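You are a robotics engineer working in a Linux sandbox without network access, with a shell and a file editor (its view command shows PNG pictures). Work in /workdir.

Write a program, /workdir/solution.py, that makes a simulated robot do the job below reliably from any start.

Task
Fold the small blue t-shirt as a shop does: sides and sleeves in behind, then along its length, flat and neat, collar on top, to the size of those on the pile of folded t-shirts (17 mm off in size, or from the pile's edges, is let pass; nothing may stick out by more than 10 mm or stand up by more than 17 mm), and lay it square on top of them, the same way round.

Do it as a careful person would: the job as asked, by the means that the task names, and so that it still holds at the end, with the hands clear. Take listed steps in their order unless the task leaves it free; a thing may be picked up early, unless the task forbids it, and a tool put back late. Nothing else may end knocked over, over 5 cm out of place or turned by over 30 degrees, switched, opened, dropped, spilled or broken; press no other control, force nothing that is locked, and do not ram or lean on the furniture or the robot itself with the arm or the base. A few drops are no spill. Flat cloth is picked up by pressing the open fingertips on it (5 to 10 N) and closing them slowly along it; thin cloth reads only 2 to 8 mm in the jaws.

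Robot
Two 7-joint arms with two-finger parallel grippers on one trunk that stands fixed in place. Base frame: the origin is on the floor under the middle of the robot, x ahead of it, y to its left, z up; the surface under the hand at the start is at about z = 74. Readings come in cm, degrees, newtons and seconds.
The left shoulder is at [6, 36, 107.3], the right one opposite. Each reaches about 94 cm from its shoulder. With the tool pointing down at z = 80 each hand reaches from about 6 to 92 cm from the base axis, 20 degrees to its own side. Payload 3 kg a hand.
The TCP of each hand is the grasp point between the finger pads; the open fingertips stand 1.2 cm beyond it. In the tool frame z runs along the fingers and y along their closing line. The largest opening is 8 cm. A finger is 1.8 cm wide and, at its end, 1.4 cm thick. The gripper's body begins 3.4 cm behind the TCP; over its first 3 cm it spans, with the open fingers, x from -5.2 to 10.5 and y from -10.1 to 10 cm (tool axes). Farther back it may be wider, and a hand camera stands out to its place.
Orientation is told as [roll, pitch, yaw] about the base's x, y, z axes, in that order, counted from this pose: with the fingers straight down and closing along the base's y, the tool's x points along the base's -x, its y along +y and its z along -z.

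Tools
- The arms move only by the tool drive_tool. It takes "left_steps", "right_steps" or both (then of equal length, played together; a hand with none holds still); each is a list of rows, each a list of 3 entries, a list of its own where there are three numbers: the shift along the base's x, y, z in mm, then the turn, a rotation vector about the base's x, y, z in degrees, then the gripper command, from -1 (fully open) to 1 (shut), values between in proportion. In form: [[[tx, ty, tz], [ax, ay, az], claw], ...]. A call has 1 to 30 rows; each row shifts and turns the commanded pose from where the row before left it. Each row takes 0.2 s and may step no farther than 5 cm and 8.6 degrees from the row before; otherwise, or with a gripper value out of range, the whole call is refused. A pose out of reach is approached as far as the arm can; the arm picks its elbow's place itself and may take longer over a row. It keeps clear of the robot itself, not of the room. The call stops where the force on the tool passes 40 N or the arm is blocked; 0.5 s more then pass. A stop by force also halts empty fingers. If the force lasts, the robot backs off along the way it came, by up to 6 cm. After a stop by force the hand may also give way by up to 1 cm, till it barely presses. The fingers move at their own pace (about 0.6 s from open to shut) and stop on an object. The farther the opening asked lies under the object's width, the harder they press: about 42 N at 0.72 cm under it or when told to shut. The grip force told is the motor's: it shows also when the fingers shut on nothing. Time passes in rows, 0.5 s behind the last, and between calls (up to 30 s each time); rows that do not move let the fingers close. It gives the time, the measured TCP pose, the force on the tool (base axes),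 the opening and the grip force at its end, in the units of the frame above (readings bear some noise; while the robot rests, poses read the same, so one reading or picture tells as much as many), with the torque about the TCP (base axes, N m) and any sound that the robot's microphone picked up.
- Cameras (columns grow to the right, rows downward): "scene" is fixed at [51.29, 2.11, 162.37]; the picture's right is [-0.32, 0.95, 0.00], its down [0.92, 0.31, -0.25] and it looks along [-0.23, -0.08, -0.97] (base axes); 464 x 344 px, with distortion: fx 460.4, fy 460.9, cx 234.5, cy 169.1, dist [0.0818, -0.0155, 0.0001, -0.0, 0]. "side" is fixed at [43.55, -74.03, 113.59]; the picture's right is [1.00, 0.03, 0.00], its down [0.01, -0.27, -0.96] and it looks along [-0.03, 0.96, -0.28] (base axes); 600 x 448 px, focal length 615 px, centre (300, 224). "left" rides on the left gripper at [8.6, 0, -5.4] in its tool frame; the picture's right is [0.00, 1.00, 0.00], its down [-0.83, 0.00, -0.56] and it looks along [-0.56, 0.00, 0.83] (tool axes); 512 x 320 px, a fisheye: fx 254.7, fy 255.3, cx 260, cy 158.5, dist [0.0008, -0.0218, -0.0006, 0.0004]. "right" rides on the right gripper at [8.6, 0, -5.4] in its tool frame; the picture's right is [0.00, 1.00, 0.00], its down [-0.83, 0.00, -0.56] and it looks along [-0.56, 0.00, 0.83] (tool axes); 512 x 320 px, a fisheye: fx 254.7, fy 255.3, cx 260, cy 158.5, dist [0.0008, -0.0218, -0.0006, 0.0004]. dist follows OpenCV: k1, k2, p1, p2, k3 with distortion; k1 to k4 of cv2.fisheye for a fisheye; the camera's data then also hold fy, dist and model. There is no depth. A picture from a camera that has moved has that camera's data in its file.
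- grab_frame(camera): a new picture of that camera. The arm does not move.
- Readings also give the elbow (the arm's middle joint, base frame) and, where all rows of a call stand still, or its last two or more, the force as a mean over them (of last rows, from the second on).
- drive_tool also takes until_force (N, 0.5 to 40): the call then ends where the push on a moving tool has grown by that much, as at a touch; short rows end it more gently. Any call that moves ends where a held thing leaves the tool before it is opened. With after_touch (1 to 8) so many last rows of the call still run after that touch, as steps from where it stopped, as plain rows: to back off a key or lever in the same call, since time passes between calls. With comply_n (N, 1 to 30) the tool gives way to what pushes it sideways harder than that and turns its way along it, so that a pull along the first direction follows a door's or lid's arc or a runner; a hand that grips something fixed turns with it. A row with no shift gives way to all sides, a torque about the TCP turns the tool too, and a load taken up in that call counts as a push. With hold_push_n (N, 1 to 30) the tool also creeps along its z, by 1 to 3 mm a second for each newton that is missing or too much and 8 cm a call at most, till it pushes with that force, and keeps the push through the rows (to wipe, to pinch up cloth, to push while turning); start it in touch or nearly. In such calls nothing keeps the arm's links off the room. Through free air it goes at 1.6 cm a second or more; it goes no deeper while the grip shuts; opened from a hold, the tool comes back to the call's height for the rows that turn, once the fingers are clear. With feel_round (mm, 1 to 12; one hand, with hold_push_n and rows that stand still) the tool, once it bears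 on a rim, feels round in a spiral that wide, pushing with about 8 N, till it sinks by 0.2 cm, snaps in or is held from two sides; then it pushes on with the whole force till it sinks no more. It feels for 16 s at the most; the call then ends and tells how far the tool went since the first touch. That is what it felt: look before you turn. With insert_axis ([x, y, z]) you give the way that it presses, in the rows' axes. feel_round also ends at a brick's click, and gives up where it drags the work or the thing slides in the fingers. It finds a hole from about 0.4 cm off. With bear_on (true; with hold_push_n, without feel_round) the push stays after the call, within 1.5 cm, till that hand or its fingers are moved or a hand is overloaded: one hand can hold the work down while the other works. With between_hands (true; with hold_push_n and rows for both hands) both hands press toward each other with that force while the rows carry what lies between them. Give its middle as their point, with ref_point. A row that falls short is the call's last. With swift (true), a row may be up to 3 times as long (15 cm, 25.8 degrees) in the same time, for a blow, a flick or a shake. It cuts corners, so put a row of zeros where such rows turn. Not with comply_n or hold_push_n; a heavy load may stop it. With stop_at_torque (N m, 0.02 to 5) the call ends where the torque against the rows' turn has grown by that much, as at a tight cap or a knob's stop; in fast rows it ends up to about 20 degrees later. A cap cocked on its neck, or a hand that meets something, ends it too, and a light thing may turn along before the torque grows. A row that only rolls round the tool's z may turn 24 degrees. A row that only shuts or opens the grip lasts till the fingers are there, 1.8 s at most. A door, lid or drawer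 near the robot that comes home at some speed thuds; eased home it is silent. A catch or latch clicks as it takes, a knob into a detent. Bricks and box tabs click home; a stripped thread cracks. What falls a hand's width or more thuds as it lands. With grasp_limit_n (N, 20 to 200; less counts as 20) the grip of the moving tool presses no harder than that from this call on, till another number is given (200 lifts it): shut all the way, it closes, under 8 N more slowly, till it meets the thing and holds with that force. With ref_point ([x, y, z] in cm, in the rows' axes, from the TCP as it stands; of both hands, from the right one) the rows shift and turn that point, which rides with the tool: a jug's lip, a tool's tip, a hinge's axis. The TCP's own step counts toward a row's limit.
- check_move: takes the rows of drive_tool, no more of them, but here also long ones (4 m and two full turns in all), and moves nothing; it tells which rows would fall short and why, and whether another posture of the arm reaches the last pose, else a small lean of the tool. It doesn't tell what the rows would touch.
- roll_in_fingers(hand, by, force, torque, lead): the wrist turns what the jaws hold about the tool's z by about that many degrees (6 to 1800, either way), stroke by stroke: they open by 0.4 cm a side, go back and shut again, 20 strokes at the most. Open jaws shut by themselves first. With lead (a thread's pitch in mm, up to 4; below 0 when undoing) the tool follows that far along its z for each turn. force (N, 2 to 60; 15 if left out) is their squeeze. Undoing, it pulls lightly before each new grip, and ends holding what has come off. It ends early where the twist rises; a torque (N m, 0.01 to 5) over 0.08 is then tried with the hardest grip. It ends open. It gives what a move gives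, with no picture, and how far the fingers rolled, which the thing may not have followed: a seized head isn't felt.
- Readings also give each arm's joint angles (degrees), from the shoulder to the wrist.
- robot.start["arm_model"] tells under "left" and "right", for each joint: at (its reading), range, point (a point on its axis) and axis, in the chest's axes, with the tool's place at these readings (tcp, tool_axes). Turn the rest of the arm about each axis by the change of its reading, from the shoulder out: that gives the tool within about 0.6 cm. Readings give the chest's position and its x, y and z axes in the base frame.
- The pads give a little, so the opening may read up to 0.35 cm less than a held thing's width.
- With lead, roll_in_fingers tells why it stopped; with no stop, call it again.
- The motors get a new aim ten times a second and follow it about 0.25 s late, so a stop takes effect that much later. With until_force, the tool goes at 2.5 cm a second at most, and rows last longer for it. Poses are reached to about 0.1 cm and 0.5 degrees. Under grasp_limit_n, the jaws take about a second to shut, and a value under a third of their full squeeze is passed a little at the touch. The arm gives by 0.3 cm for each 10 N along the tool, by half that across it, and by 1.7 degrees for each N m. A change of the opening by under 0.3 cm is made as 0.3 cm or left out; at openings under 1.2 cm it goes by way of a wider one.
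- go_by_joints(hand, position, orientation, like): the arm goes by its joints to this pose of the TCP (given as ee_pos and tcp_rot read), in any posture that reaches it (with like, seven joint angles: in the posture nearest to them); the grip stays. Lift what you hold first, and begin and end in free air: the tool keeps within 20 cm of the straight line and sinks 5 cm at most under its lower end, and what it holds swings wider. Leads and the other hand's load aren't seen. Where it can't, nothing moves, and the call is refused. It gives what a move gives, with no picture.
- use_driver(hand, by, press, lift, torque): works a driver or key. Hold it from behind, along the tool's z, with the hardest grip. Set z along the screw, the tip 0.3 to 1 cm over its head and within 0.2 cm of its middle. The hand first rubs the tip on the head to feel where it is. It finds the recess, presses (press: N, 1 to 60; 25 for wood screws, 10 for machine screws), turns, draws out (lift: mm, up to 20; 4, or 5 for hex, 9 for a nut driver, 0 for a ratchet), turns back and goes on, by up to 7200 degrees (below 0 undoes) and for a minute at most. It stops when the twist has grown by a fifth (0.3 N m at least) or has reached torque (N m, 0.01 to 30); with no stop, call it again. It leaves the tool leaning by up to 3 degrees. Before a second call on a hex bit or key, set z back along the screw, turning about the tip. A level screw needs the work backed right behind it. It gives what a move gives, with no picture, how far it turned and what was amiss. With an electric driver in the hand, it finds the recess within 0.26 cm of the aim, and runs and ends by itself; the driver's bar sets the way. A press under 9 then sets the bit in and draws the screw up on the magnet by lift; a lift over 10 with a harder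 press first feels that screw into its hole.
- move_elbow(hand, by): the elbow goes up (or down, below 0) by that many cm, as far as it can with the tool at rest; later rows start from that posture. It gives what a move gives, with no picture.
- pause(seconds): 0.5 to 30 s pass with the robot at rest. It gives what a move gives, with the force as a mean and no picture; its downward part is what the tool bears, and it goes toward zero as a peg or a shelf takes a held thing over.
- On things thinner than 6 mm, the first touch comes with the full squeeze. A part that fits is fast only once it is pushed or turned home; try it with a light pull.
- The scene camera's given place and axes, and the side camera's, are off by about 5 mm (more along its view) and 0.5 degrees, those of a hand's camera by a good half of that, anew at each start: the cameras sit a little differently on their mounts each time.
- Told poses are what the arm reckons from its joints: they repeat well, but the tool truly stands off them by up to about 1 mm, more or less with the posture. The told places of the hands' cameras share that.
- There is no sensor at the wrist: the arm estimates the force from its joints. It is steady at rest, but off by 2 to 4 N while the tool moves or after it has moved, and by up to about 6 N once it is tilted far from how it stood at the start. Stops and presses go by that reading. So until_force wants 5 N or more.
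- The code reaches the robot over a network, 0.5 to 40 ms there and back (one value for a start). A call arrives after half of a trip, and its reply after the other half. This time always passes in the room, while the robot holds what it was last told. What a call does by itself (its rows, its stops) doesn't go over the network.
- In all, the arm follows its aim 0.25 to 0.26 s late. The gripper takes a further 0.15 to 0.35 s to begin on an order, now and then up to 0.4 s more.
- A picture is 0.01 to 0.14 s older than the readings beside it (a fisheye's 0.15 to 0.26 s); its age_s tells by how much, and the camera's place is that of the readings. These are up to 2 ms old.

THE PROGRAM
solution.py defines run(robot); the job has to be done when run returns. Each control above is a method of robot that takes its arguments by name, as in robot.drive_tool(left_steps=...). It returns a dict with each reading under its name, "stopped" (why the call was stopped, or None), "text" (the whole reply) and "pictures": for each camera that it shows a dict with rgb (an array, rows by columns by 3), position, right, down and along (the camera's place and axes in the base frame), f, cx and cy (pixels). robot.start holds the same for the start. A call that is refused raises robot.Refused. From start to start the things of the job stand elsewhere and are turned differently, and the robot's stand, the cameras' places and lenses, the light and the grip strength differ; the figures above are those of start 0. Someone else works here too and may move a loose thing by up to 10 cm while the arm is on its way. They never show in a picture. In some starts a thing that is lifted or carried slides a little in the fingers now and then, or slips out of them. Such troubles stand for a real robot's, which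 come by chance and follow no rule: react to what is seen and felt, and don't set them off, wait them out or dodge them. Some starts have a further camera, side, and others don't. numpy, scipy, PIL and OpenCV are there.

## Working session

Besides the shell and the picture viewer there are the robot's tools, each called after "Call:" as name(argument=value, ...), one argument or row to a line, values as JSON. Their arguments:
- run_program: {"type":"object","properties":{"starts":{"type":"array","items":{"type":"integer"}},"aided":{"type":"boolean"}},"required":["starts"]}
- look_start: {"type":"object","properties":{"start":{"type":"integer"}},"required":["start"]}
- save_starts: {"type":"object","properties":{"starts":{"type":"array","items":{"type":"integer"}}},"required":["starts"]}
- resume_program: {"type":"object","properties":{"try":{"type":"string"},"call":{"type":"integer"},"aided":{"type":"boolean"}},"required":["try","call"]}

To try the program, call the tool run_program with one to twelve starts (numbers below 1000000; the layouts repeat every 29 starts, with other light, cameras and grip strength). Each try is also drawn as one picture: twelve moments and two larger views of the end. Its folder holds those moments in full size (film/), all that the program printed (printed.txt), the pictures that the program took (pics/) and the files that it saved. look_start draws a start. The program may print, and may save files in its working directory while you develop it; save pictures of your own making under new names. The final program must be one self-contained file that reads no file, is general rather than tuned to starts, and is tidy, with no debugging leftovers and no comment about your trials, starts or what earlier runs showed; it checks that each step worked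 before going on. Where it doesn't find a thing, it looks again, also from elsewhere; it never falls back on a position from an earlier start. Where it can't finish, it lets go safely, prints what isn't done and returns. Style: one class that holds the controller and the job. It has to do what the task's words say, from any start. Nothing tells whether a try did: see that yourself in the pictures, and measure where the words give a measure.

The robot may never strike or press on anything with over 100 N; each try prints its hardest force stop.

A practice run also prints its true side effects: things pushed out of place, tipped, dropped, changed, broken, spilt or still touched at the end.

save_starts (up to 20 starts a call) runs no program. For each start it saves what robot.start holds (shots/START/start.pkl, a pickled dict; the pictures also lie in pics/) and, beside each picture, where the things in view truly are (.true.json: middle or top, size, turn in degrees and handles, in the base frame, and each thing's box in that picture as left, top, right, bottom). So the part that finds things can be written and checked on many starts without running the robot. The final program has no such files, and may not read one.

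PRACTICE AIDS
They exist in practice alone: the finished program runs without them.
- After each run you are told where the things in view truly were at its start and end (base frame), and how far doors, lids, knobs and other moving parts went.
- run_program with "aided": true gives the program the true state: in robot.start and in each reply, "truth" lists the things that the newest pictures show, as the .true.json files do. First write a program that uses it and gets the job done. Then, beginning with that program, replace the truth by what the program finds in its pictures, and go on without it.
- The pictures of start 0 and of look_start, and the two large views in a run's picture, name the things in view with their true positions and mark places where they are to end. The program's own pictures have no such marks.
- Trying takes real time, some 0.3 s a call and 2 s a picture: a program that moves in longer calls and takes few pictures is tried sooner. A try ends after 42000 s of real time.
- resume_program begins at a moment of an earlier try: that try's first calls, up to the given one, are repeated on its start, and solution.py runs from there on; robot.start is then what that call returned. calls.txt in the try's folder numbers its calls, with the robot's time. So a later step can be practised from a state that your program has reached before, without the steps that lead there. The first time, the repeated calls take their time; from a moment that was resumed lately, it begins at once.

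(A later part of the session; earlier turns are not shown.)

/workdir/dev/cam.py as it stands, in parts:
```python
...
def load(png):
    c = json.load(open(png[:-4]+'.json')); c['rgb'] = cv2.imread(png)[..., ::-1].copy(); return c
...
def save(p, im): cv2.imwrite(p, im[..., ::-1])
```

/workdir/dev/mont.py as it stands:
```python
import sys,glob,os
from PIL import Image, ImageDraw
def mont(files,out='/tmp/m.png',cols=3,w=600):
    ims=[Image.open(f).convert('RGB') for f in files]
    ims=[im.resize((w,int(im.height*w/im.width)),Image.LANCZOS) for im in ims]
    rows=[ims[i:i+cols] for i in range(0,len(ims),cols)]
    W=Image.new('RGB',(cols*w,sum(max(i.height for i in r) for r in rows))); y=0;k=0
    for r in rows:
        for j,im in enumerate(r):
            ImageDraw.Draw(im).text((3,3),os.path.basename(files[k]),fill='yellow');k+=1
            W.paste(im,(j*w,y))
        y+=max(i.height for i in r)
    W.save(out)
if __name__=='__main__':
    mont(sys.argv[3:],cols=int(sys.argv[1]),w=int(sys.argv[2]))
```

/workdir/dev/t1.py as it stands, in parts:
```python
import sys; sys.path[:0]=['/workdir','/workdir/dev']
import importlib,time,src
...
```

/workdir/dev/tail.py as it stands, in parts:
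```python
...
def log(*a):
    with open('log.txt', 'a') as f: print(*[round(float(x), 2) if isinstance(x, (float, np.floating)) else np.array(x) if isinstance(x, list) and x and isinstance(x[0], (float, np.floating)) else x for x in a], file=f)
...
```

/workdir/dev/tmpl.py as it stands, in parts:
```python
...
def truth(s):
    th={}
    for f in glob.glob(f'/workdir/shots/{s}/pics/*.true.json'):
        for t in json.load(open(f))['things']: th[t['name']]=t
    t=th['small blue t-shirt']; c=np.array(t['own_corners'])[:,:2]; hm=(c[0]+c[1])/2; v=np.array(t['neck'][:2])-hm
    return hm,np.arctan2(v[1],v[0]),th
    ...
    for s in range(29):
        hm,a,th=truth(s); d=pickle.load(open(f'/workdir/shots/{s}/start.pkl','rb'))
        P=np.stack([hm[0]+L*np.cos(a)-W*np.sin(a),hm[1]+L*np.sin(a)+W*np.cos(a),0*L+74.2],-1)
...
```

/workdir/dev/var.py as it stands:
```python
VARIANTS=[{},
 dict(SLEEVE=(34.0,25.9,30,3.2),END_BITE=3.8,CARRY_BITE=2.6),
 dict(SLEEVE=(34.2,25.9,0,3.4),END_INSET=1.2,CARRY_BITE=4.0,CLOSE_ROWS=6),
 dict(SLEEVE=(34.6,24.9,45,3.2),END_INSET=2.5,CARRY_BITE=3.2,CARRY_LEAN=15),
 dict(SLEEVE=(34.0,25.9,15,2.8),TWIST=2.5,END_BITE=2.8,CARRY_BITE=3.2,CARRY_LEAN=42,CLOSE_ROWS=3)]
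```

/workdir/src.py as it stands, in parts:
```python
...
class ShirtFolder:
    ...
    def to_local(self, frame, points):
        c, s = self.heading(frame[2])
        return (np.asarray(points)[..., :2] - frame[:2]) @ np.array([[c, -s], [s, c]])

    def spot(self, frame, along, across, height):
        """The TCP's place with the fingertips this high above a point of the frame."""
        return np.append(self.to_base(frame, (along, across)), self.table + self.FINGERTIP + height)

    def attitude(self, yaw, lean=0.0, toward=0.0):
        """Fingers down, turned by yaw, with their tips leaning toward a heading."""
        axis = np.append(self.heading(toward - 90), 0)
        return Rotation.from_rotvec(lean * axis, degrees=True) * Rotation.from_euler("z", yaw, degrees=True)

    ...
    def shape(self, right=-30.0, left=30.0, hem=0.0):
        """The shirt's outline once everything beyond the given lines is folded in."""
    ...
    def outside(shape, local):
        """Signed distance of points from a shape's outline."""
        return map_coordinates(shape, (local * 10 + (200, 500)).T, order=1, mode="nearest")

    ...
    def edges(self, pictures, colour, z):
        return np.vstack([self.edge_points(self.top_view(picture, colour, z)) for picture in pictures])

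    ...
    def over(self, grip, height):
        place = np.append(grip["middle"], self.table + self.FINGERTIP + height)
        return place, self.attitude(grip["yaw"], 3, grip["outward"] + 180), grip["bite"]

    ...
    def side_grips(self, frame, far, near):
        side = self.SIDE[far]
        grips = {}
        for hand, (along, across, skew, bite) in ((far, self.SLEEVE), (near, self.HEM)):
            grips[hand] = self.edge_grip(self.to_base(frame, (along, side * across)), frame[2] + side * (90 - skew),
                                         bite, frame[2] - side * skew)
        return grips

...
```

View /tmp/m.png

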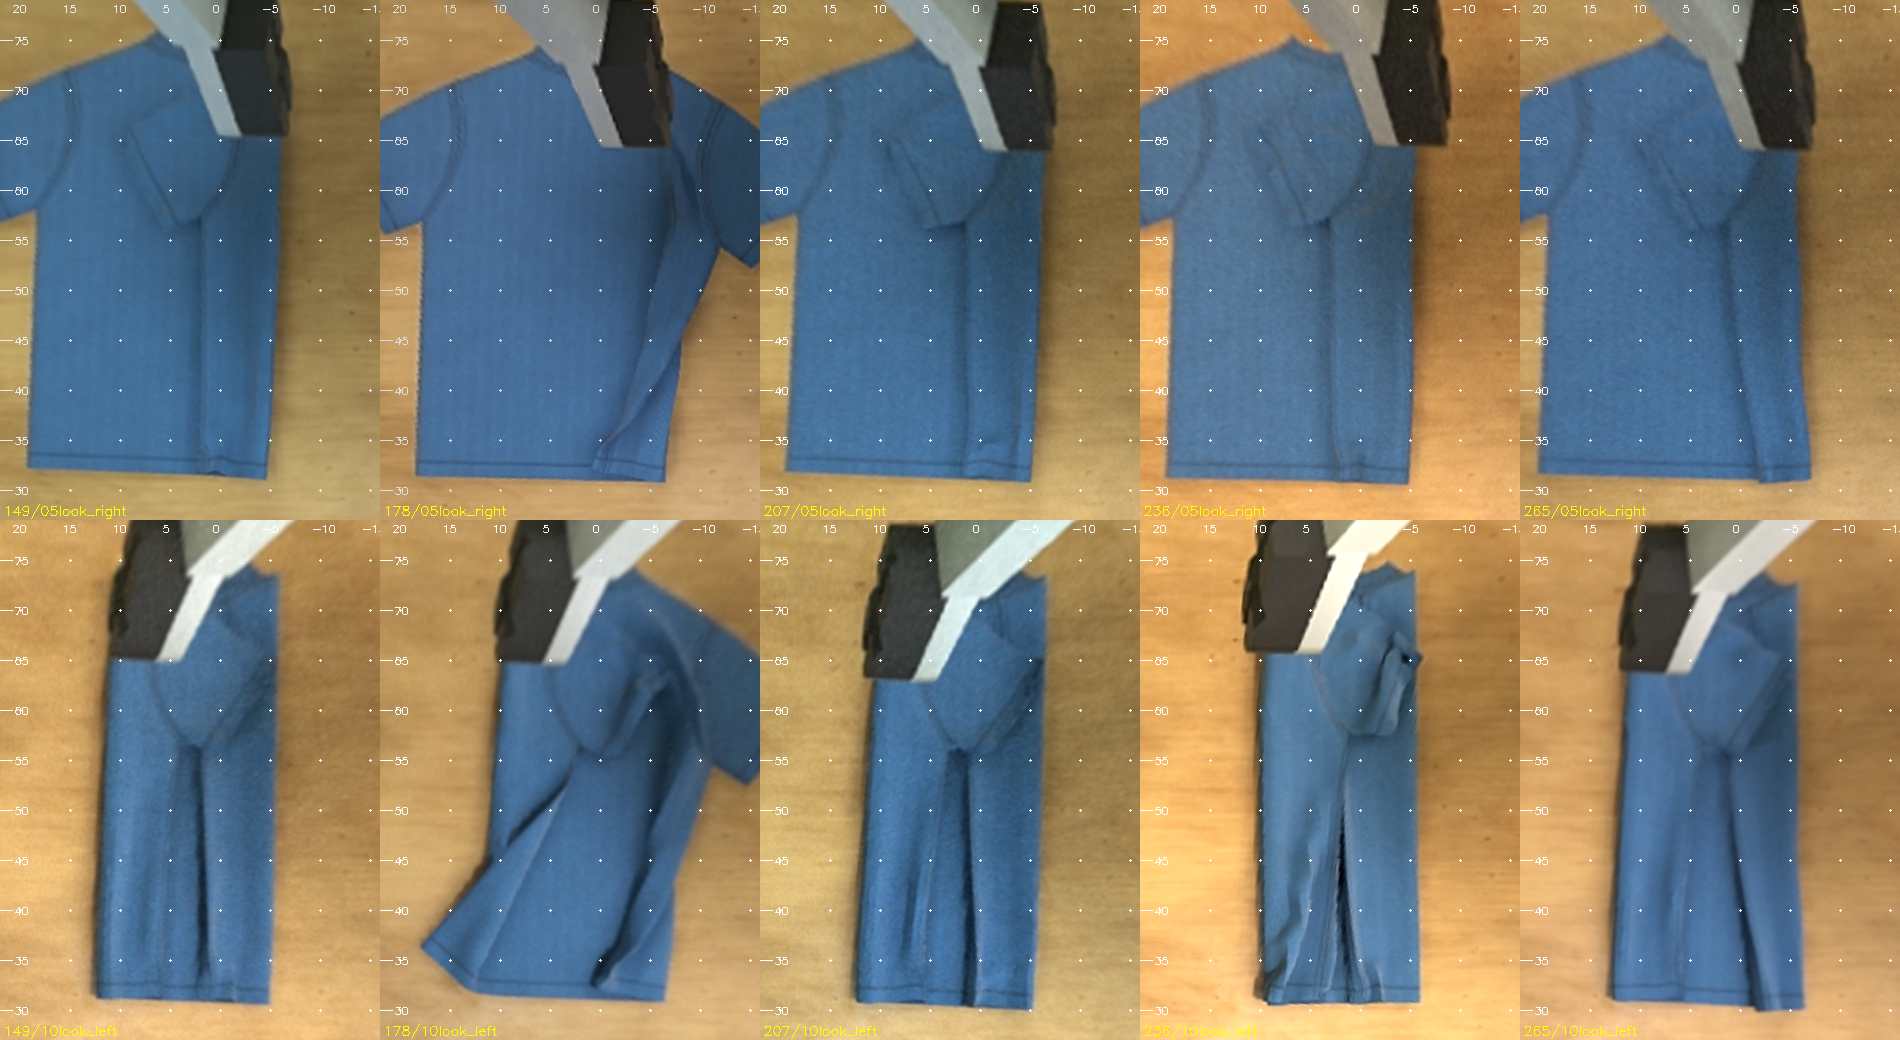

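```bash
cd /workdir; rm -f /tmp/m.png; python3 dev/mont.py 4 480 runs/007_start178/{01look_right,02pinch_right,02pinch_left,07pinch_right}.png runs/007_start265/{01look_left,02pinch_left,02pinch_right,07pinch_left}.png runs/007_start149/{02pinch_right,02pinch_left,03over_right,03over_left}.png;  for s in 178 265; do grep -B5 "^pinch" runs/007_start$s/log.txt | grep -v "   J" | head -9 | cut -c1-200; done
```

```text
close look [31.47  3.08 -1.03] 0.87
  t=5.7  |r [64.36, -22.34, 75.96] err[-0.03 -0.01  0.06] F[0.1, -1.3, 4.2] o3.19 g0 |l [32.95, -12.49, 75.91] err[-0.04 -0.04  0.01] F[1.6, -1.2, 0.3] o2.99 g0
  t=7.7  |r [63.59, -20.92, 75.57] err[-0.03  0.01  0.21] F[-0.3, -1.3, 2.8] o0.00 g8 |l [33.04, -11.02, 75.47] err[ 0.02 -0.07  0.21] F[0.5, -2.5, 7.2] o0.17 g31
pinch [(0.0, 8.3), (0.17, 31.2)]
--
close look [30.98  3.17 -2.03] 0.95
  t=21.0  |l [65.17, 26.75, 75.89] err[-0.05 -0.04 -0.01] F[1.1, -1.7, 2.7] o3.16 g0 |r [33.35, 18.57, 76.19] err[ 0.02 -0.03  0.29] F[0.0, -0.8, 3.3] o2.99 g0
  t=22.9  |l [64.46, 25.4, 75.45] err[ 0.09 -0.03  0.21] F[3.2, 0.7, 4.9] o0.41 g9 |r [33.36, 17.06, 75.66] err[ 0.08 -0.04  0.21] F[-1.4, -0.3, 2.4] o0.00 g25
pinch [(0.41, 8.8), (0.0, 24.9)]
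close look [31.25  3.69 -2.1 ] 0.88
  t=7.1  |r [64.05, -22.42, 75.92] err[0.01 0.   0.02] F[-2.1, 2.2, -1.3] o2.79 g0 |l [32.39, -11.84, 76.0] err[-0.09  0.03  0.1 ] F[0.4, -0.5, 1.0] o2.99 g0
  t=8.8  |r [63.81, -20.91, 75.45] err[0.08 0.15 0.21] F[0.5, -0.5, 3.7] o0.20 g32 |l [32.51, -10.31, 75.48] err[-0.03  0.06  0.21] F[0.8, -1.8, 4.5] o0.00 g2
pinch [(0.2, 32.4), (0.0, 1.6)]
--
close look [31.16  3.69 -2.15] 0.92
  t=23.0  |l [65.73, 27.45, 75.87] err[-0.06  0.15 -0.03] F[0.7, 0.3, 0.3] o2.79 g0 |r [33.6, 19.18, 75.86] err[ 0.06  0.07 -0.04] F[-1.2, 0.7, -1.6] o2.99 g0
  t=24.8  |l [65.35, 26.09, 75.42] err[-0.03  0.13  0.21] F[1.1, 3.3, 5.6] o0.27 g10 |r [33.6, 17.89, 75.44] err[0.12 0.27 0.21] F[0.0, 1.5, 5.8] o0.34 g11
pinch [(0.27, 10.0), (0.34, 11.3)]
```

View /tmp/m.png

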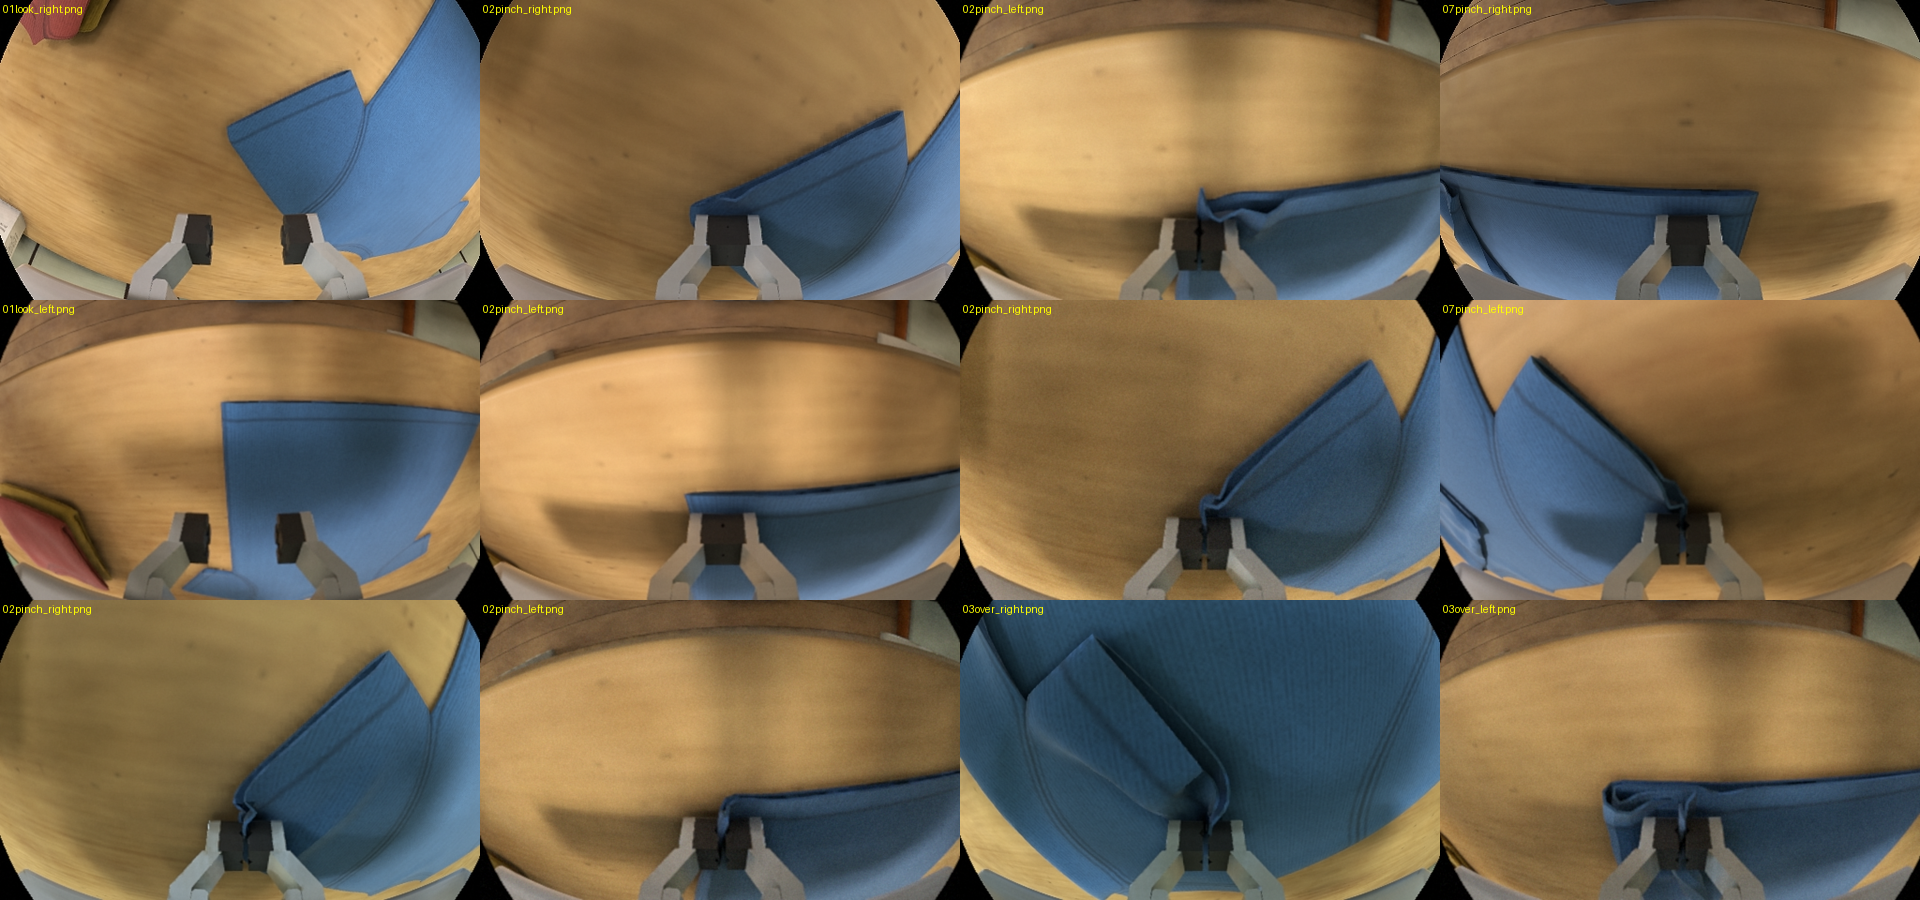

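```bash
cd /workdir
python3 - <<'E' > dev/layouts.py
import sys; sys.path.insert(0,'dev')
from tmpl import *
L=[]
for s in range(29):
    hm,a,th=truth(s); r=th['folded red t-shirt']
    L.append((round(float(hm[0]),1),round(float(hm[1]),1),round(float(np.degrees(a)),1),*r['centre'][:2],(r['yaw']+90+180)%360-180))
print('LAYOUTS =',L)
E
cat > dev/x3.py <<'E'
def go(s):
    def rows(paths):
        out = {}
        for hand, path in paths.items():
            p, a = s.aim[hand]; out[hand + '_steps'] = []
            for q, b, _ in path:
                out[hand + '_steps'].append([(10 * (q - p)).tolist(), (b * a.inv()).as_rotvec(degrees=True).tolist(), 0.2]); p, a = q, b
        return out
    for n, lay in enumerate(LAYOUTS):
        frame = np.array(lay[:3])
        for far, near in (('right', 'left'), ('left', 'right')):
            side = s.SIDE[far]; g = s.side_grips(frame, far, near)
            paths = {h: [(s.spot(frame, 12, 19 * s.SIDE[h], 30), s.attitude(frame[2]), 0), s.over(g[h], 10), s.over(g[h], 0)] for h in g}
            paths[far] += [(s.spot(frame, 34, side * 9, 12), s.attitude(frame[2]), 0), (s.spot(frame, 34, -side * 3, 1.5), s.attitude(frame[2]), 0), (s.spot(frame, 34, -side * 8, 1.5), s.attitude(frame[2]), 0)]
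            paths[near] += [(s.spot(frame, 1.8, side * 10, 4), s.attitude(frame[2]), 0), (s.spot(frame, 1.8, side * 7, 1), s.attitude(frame[2]), 0), (s.spot(frame, 1.8, side * 2, 1), s.attitude(frame[2]), 0)]
            try: r = s.robot.check_move(**rows(paths))
            except Exception as e: log(n, far, 'ERR', e); continue
            if n == 0: log({k: v for k, v in r.items() if k != 'pictures'})
            log(n, lay[:3], far, r['text'].replace('\n', ' '))
E
cat src.py dev/tail.py dev/var.py dev/xbase.py dev/layouts.py dev/x3.py > solution.py
```

```text
(no output)
```

Call:
run_program(
  starts=[4],
  aided=true,
)

```text
start 4: the program ran to its end; ended at 1 s after 58 calls; force stops 0; side effects: none; picture: runs/010_start4/film.png
truly, at the start (base frame, cm): small blue t-shirt middle [54.4, 3.0, 74.2], its own corners (two of the hem, then the upper outer ends) [[30.7, -12.9, 74.2], [31.9, 20.4, 74.2], [66.8, 27.8, 74.3], [65.0, -22.7, 74.3]], the middle of its top edge [74.7, 2.2, 74.2], 100% lying open; folded red t-shirt middle [50.8, -43.1, 77.1], turned -100.0 degrees; folded yellow t-shirt middle [50.6, -43.2, 75.0], turned -103.0 degrees
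truly, at the end (base frame, cm): small blue t-shirt middle [54.4, 3.0, 74.2], its own corners (two of the hem, then the upper outer ends) [[30.7, -12.9, 74.2], [31.9, 20.4, 74.2], [66.8, 27.8, 74.3], [65.0, -22.7, 74.3]], the middle of its top edge [74.7, 2.2, 74.2], 100% lying open; folded red t-shirt middle [50.8, -43.1, 77.1], turned -100.0 degrees; folded yellow t-shirt middle [50.6, -43.2, 75.0], turned -103.0 degrees
```

```bash
cd /workdir; head -1 runs/010_start4/log.txt | cut -c1-900; grep -v "^{" runs/010_start4/log.txt | cut -c1-330
```

```text
{'stopped': None, 'text': 'every row is in reach', 'every row is in reach': '', 'truth': [{'name': 'small blue t-shirt', 'centre': [54.4, 3.0, 74.2], 'corners': [[65.0, -22.7, 74.3], [66.8, 27.8, 74.3], [31.9, 20.4, 74.2], [30.7, -12.9, 74.2]], 'top_z': 74.8, 'own_corners': [[30.7, -12.9, 74.2], [31.9, 20.4, 74.2], [66.8, 27.8, 74.3], [65.0, -22.7, 74.3]], 'lies_open': 1.0, 'neck': [74.7, 2.2, 74.2]}, {'name': 'folded red t-shirt', 'centre': [50.8, -43.1, 77.1], 'size': [18.9, 22.9, 2.1], 'yaw': -100.0, 'tilt': 0, 'foot_top_z': [76.1, 78.2]}, {'name': 'folded yellow t-shirt', 'centre': [50.6, -43.2, 75.0], 'size': [18.9, 22.9, 2.1], 'yaw': -103.0, 'tilt': 0, 'foot_top_z': [73.8, 76.2]}]}
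0 (27.4, 2.9, -9.6) right every row is in reach
0 (27.4, 2.9, -9.6) left every row is in reach
1 (29.9, 15.8, -2.4) right right hand would fall short: row 6 (row 6: the arm is stretched; short by 3.2 cm and 0.0 degrees; no clear posture reaches the last pose from here; it does with the tool turned by [20.0, -22.0, 0.0] degrees about the base axes)
1 (29.9, 15.8, -2.4) left every row is in reach
2 (27.6, -10.0, -2.4) right every row is in reach
2 (27.6, -10.0, -2.4) left every row is in reach
3 (30.4, 15.4, -7.5) right right hand would fall short: row 6 (row 6: the arm is stretched; short by 0.8 cm and 0.0 degrees; no clear posture reaches the last pose from here; it does with the tool turned by [30.0, -4.0, 0.0] degrees about the base axes)
3 (30.4, 15.4, -7.5) left every row is in reach
4 (31.3, 3.7, -2.0) right every row is in reach
4 (31.3, 3.7, -2.0) left every row is in reach
5 (32.8, 10.6, 2.6) right right hand would fall short: row 6 (row 6: the arm is stretched; short by 3.7 cm and 0.0 degrees; no clear posture reaches the last pose from here; it does with the tool turned by [22.0, -20.0, 0.0] degrees about the base axes)
5 (32.8, 10.6, 2.6) left every row is in reach
6 (30.4, 12.5, -14.3) right every row is in reach
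6 (30.4, 12.5, -14.3) left every row is in reach
7 (37.5, 12.6, 11.7) right right hand would fall short: row 4, 5, 6 (row 4: the arm is stretched; short by 1.4 cm and 1.0 degrees; no clear posture reaches the last pose from here)
7 (37.5, 12.6, 11.7) left every row is in reach
8 (34.4, -1.3, -1.6) right every row is in reach
8 (34.4, -1.3, -1.6) left every row is in reach
9 (25.6, -8.6, 7.1) right every row is in reach
9 (25.6, -8.6, 7.1) left every row is in reach
10 (29.1, 8.6, 1.8) right every row is in reach
10 (29.1, 8.6, 1.8) left every row is in reach
11 (29.8, 17.6, -16.0) right every row is in reach
11 (29.8, 17.6, -16.0) left every row is in reach
12 (25.9, 7.9, 12.1) right every row is in reach
12 (25.9, 7.9, 12.1) left every row is in reach
13 (27.3, 20.3, -7.9) right right hand would fall short: row 6 (row 6: the arm is stretched; short by 2.1 cm and 0.0 degrees; no clear posture reaches the last pose from here)
13 (27.3, 20.3, -7.9) left every row is in reach
14 (32.7, -5.0, -1.4) right every row is in reach
14 (32.7, -5.0, -1.4) left every row is in reach
15 (33.9, -1.8, 6.5) right every row is in reach
15 (33.9, -1.8, 6.5) left every row is in reach
16 (26.4, -3.0, -8.1) right every row is in reach
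16 (26.4, -3.0, -8.1) left every row is in reach
17 (26.2, -5.5, 1.9) right every row is in reach
17 (26.2, -5.5, 1.9) left every row is in reach
18 (34.0, 8.3, 0.3) right right hand would fall short: row 6 (row 6: the arm is stretched; short by 1.8 cm and 0.0 degrees; no clear posture reaches the last pose from here; it does with the tool turned by [21.0, -21.0, 0.0] degrees about the base axes)
18 (34.0, 8.3, 0.3) left every row is in reach
19 (37.3, 5.7, -1.0) right right hand would fall short: row 6 (row 6: the arm is stretched; short by 2.8 cm and 0.0 degrees; no clear posture reaches the last pose from here; it does with the tool turned by [21.0, -22.0, 0.0] degrees about the base axes)
19 (37.3, 5.7, -1.0) left every row is in reach
20 (24.2, 1.2, 0.3) right every row is in reach
20 (24.2, 1.2, 0.3) left every row is in reach
21 (32.8, 9.7, -13.2) right every row is in reach
21 (32.8, 9.7, -13.2) left every row is in reach
22 (33.0, 4.6, -3.8) right every row is in reach
22 (33.0, 4.6, -3.8) left every row is in reach
23 (23.2, -7.2, 2.2) right every row is in reach
23 (23.2, -7.2, 2.2) left every row is in reach
24 (20.1, 6.7, 0.2) right every row is in reach
24 (20.1, 6.7, 0.2) left every row is in reach
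25 (31.7, 7.9, -21.1) right every row is in reach
25 (31.7, 7.9, -21.1) left every row is in reach
26 (35.4, 1.3, -0.8) right every row is in reach
26 (35.4, 1.3, -0.8) left every row is in reach
27 (36.0, 14.2, 3.1) right right hand would fall short: row 5, 6 (row 5: the arm is stretched; short by 8.0 cm and 0.0 degrees; no clear posture reaches the last pose from here)
27 (36.0, 14.2, 3.1) left every row is in reach
28 (23.9, -3.6, 6.7) right every row is in reach
28 (23.9, -3.6, 6.7) left every row is in reach
```

```bash
cd /workdir; cat > dev/t2.py <<'E'
import sys; sys.path[:0]=['/workdir','/workdir/dev']
import src
from tmpl import *
np.set_printoptions(precision=2,suppress=True)
class R: pass
def mid(p):
    g=cv2.GaussianBlur(p['rgb'].astype('f4').min(2),(0,0),1.0)
    gx=cv2.Sobel(np.log(g+20),cv2.CV_32F,1,0)[235:280]
    c0=int(round(p['cx'])); d=np.arange(85,135)
    sc=[]
    S=np.arange(-50,51)
    for k in S:
        a=c0+k//2; b=c0+k-k//2
        sc.append(-(gx[:,a-d]*gx[:,b+d]).sum())
    sc=np.array(sc); i=int(np.argmax(sc)); 
    return c0+S[i]/2-p['cx'], sc[i]/np.sort(sc[abs(S-S[i])>6])[-1]
E=[];ims=[]
for s in range(29):
    r=R(); r.start=pickle.load(open(f'/workdir/shots/{s}/start.pkl','rb')); hm,a,th=truth(s); T=np.r_[hm,np.degrees(a)]
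    f=src.ShirtFolder(r); sh=f.shape()
    for h in ('left','right'):
        p=r.start['pictures'][h]; pts=f.edges([p],'blue',74.2)
        m,q=mid(p)
        if s<6: ims.append(p['rgb'][200:320,100:420])
        if len(pts)<500: continue
        loc=f.to_local(T,pts); pts=pts[(abs(f.outside(sh,loc))<1.5)]
        from scipy.optimize import least_squares
        x=least_squares(lambda d:f.outside(sh,f.to_local(T,pts-d[:2]))-d[2],np.zeros(3)+.01,loss='cauchy',f_scale=.3).x
        E.append((m,q,*x,len(pts),p['f'],p['cx']))
E=np.array(E); print(E[:12]); print(E.mean(0),E.std(0),E[:,1].min()); print(np.corrcoef(E[:,0],E[:,3])[0,1],np.polyfit(E[:,0],E[:,3],1), (E[:,3]-np.polyval(np.polyfit(E[:,0],E[:,3],1),E[:,0])).std())
save('/tmp/m.png',np.vstack([np.hstack(ims[i:i+4]) for i in range(0,12,4)]))
E
rm -f /tmp/m.png; python3 dev/t2.py
```

```text
[[  -3.      9.76   -0.48    0.19   -0.27  892.    254.7   260.  ]
 [   3.5    10.35    0.18   -0.19   -0.15  886.    254.7   260.  ]
 [  -0.5    24.07   -0.1     0.01   -0.04 1120.    254.7   260.  ]
 [   3.5     5.31   -0.4    -0.22   -0.21 1000.    254.7   260.  ]
 [   4.5    16.41   -0.1     0.25   -0.36 1302.    254.7   260.  ]
 [   0.     26.47    0.26   -0.65   -0.43 1304.    254.7   260.  ]
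 [   2.     10.72   -0.18   -0.13    0.05 1601.    254.7   260.  ]
 [  -0.5    11.16   -0.08   -0.06   -0.15  871.    254.7   260.  ]
 [  -4.5    11.9    -0.18    0.39   -0.4   985.    254.7   260.  ]
 [  -4.     13.62   -0.4    -0.46   -0.23 1109.    254.7   260.  ]
 [  -1.     13.26    0.19   -0.37    0.15 1103.    254.7   260.  ]
 [  -4.5    12.62   -0.51   -0.01    0.13  784.    254.7   260.  ]]
[ -1.05  12.88  -0.11  -0.21  -0.14 952.02 254.7  260.  ] [  3.66   6.95   0.29   0.38   0.19 227.81   0.     0.  ] 3.3972079753875732
0.5297691514992575 [ 0.05 -0.15] 0.3221696750126377
```

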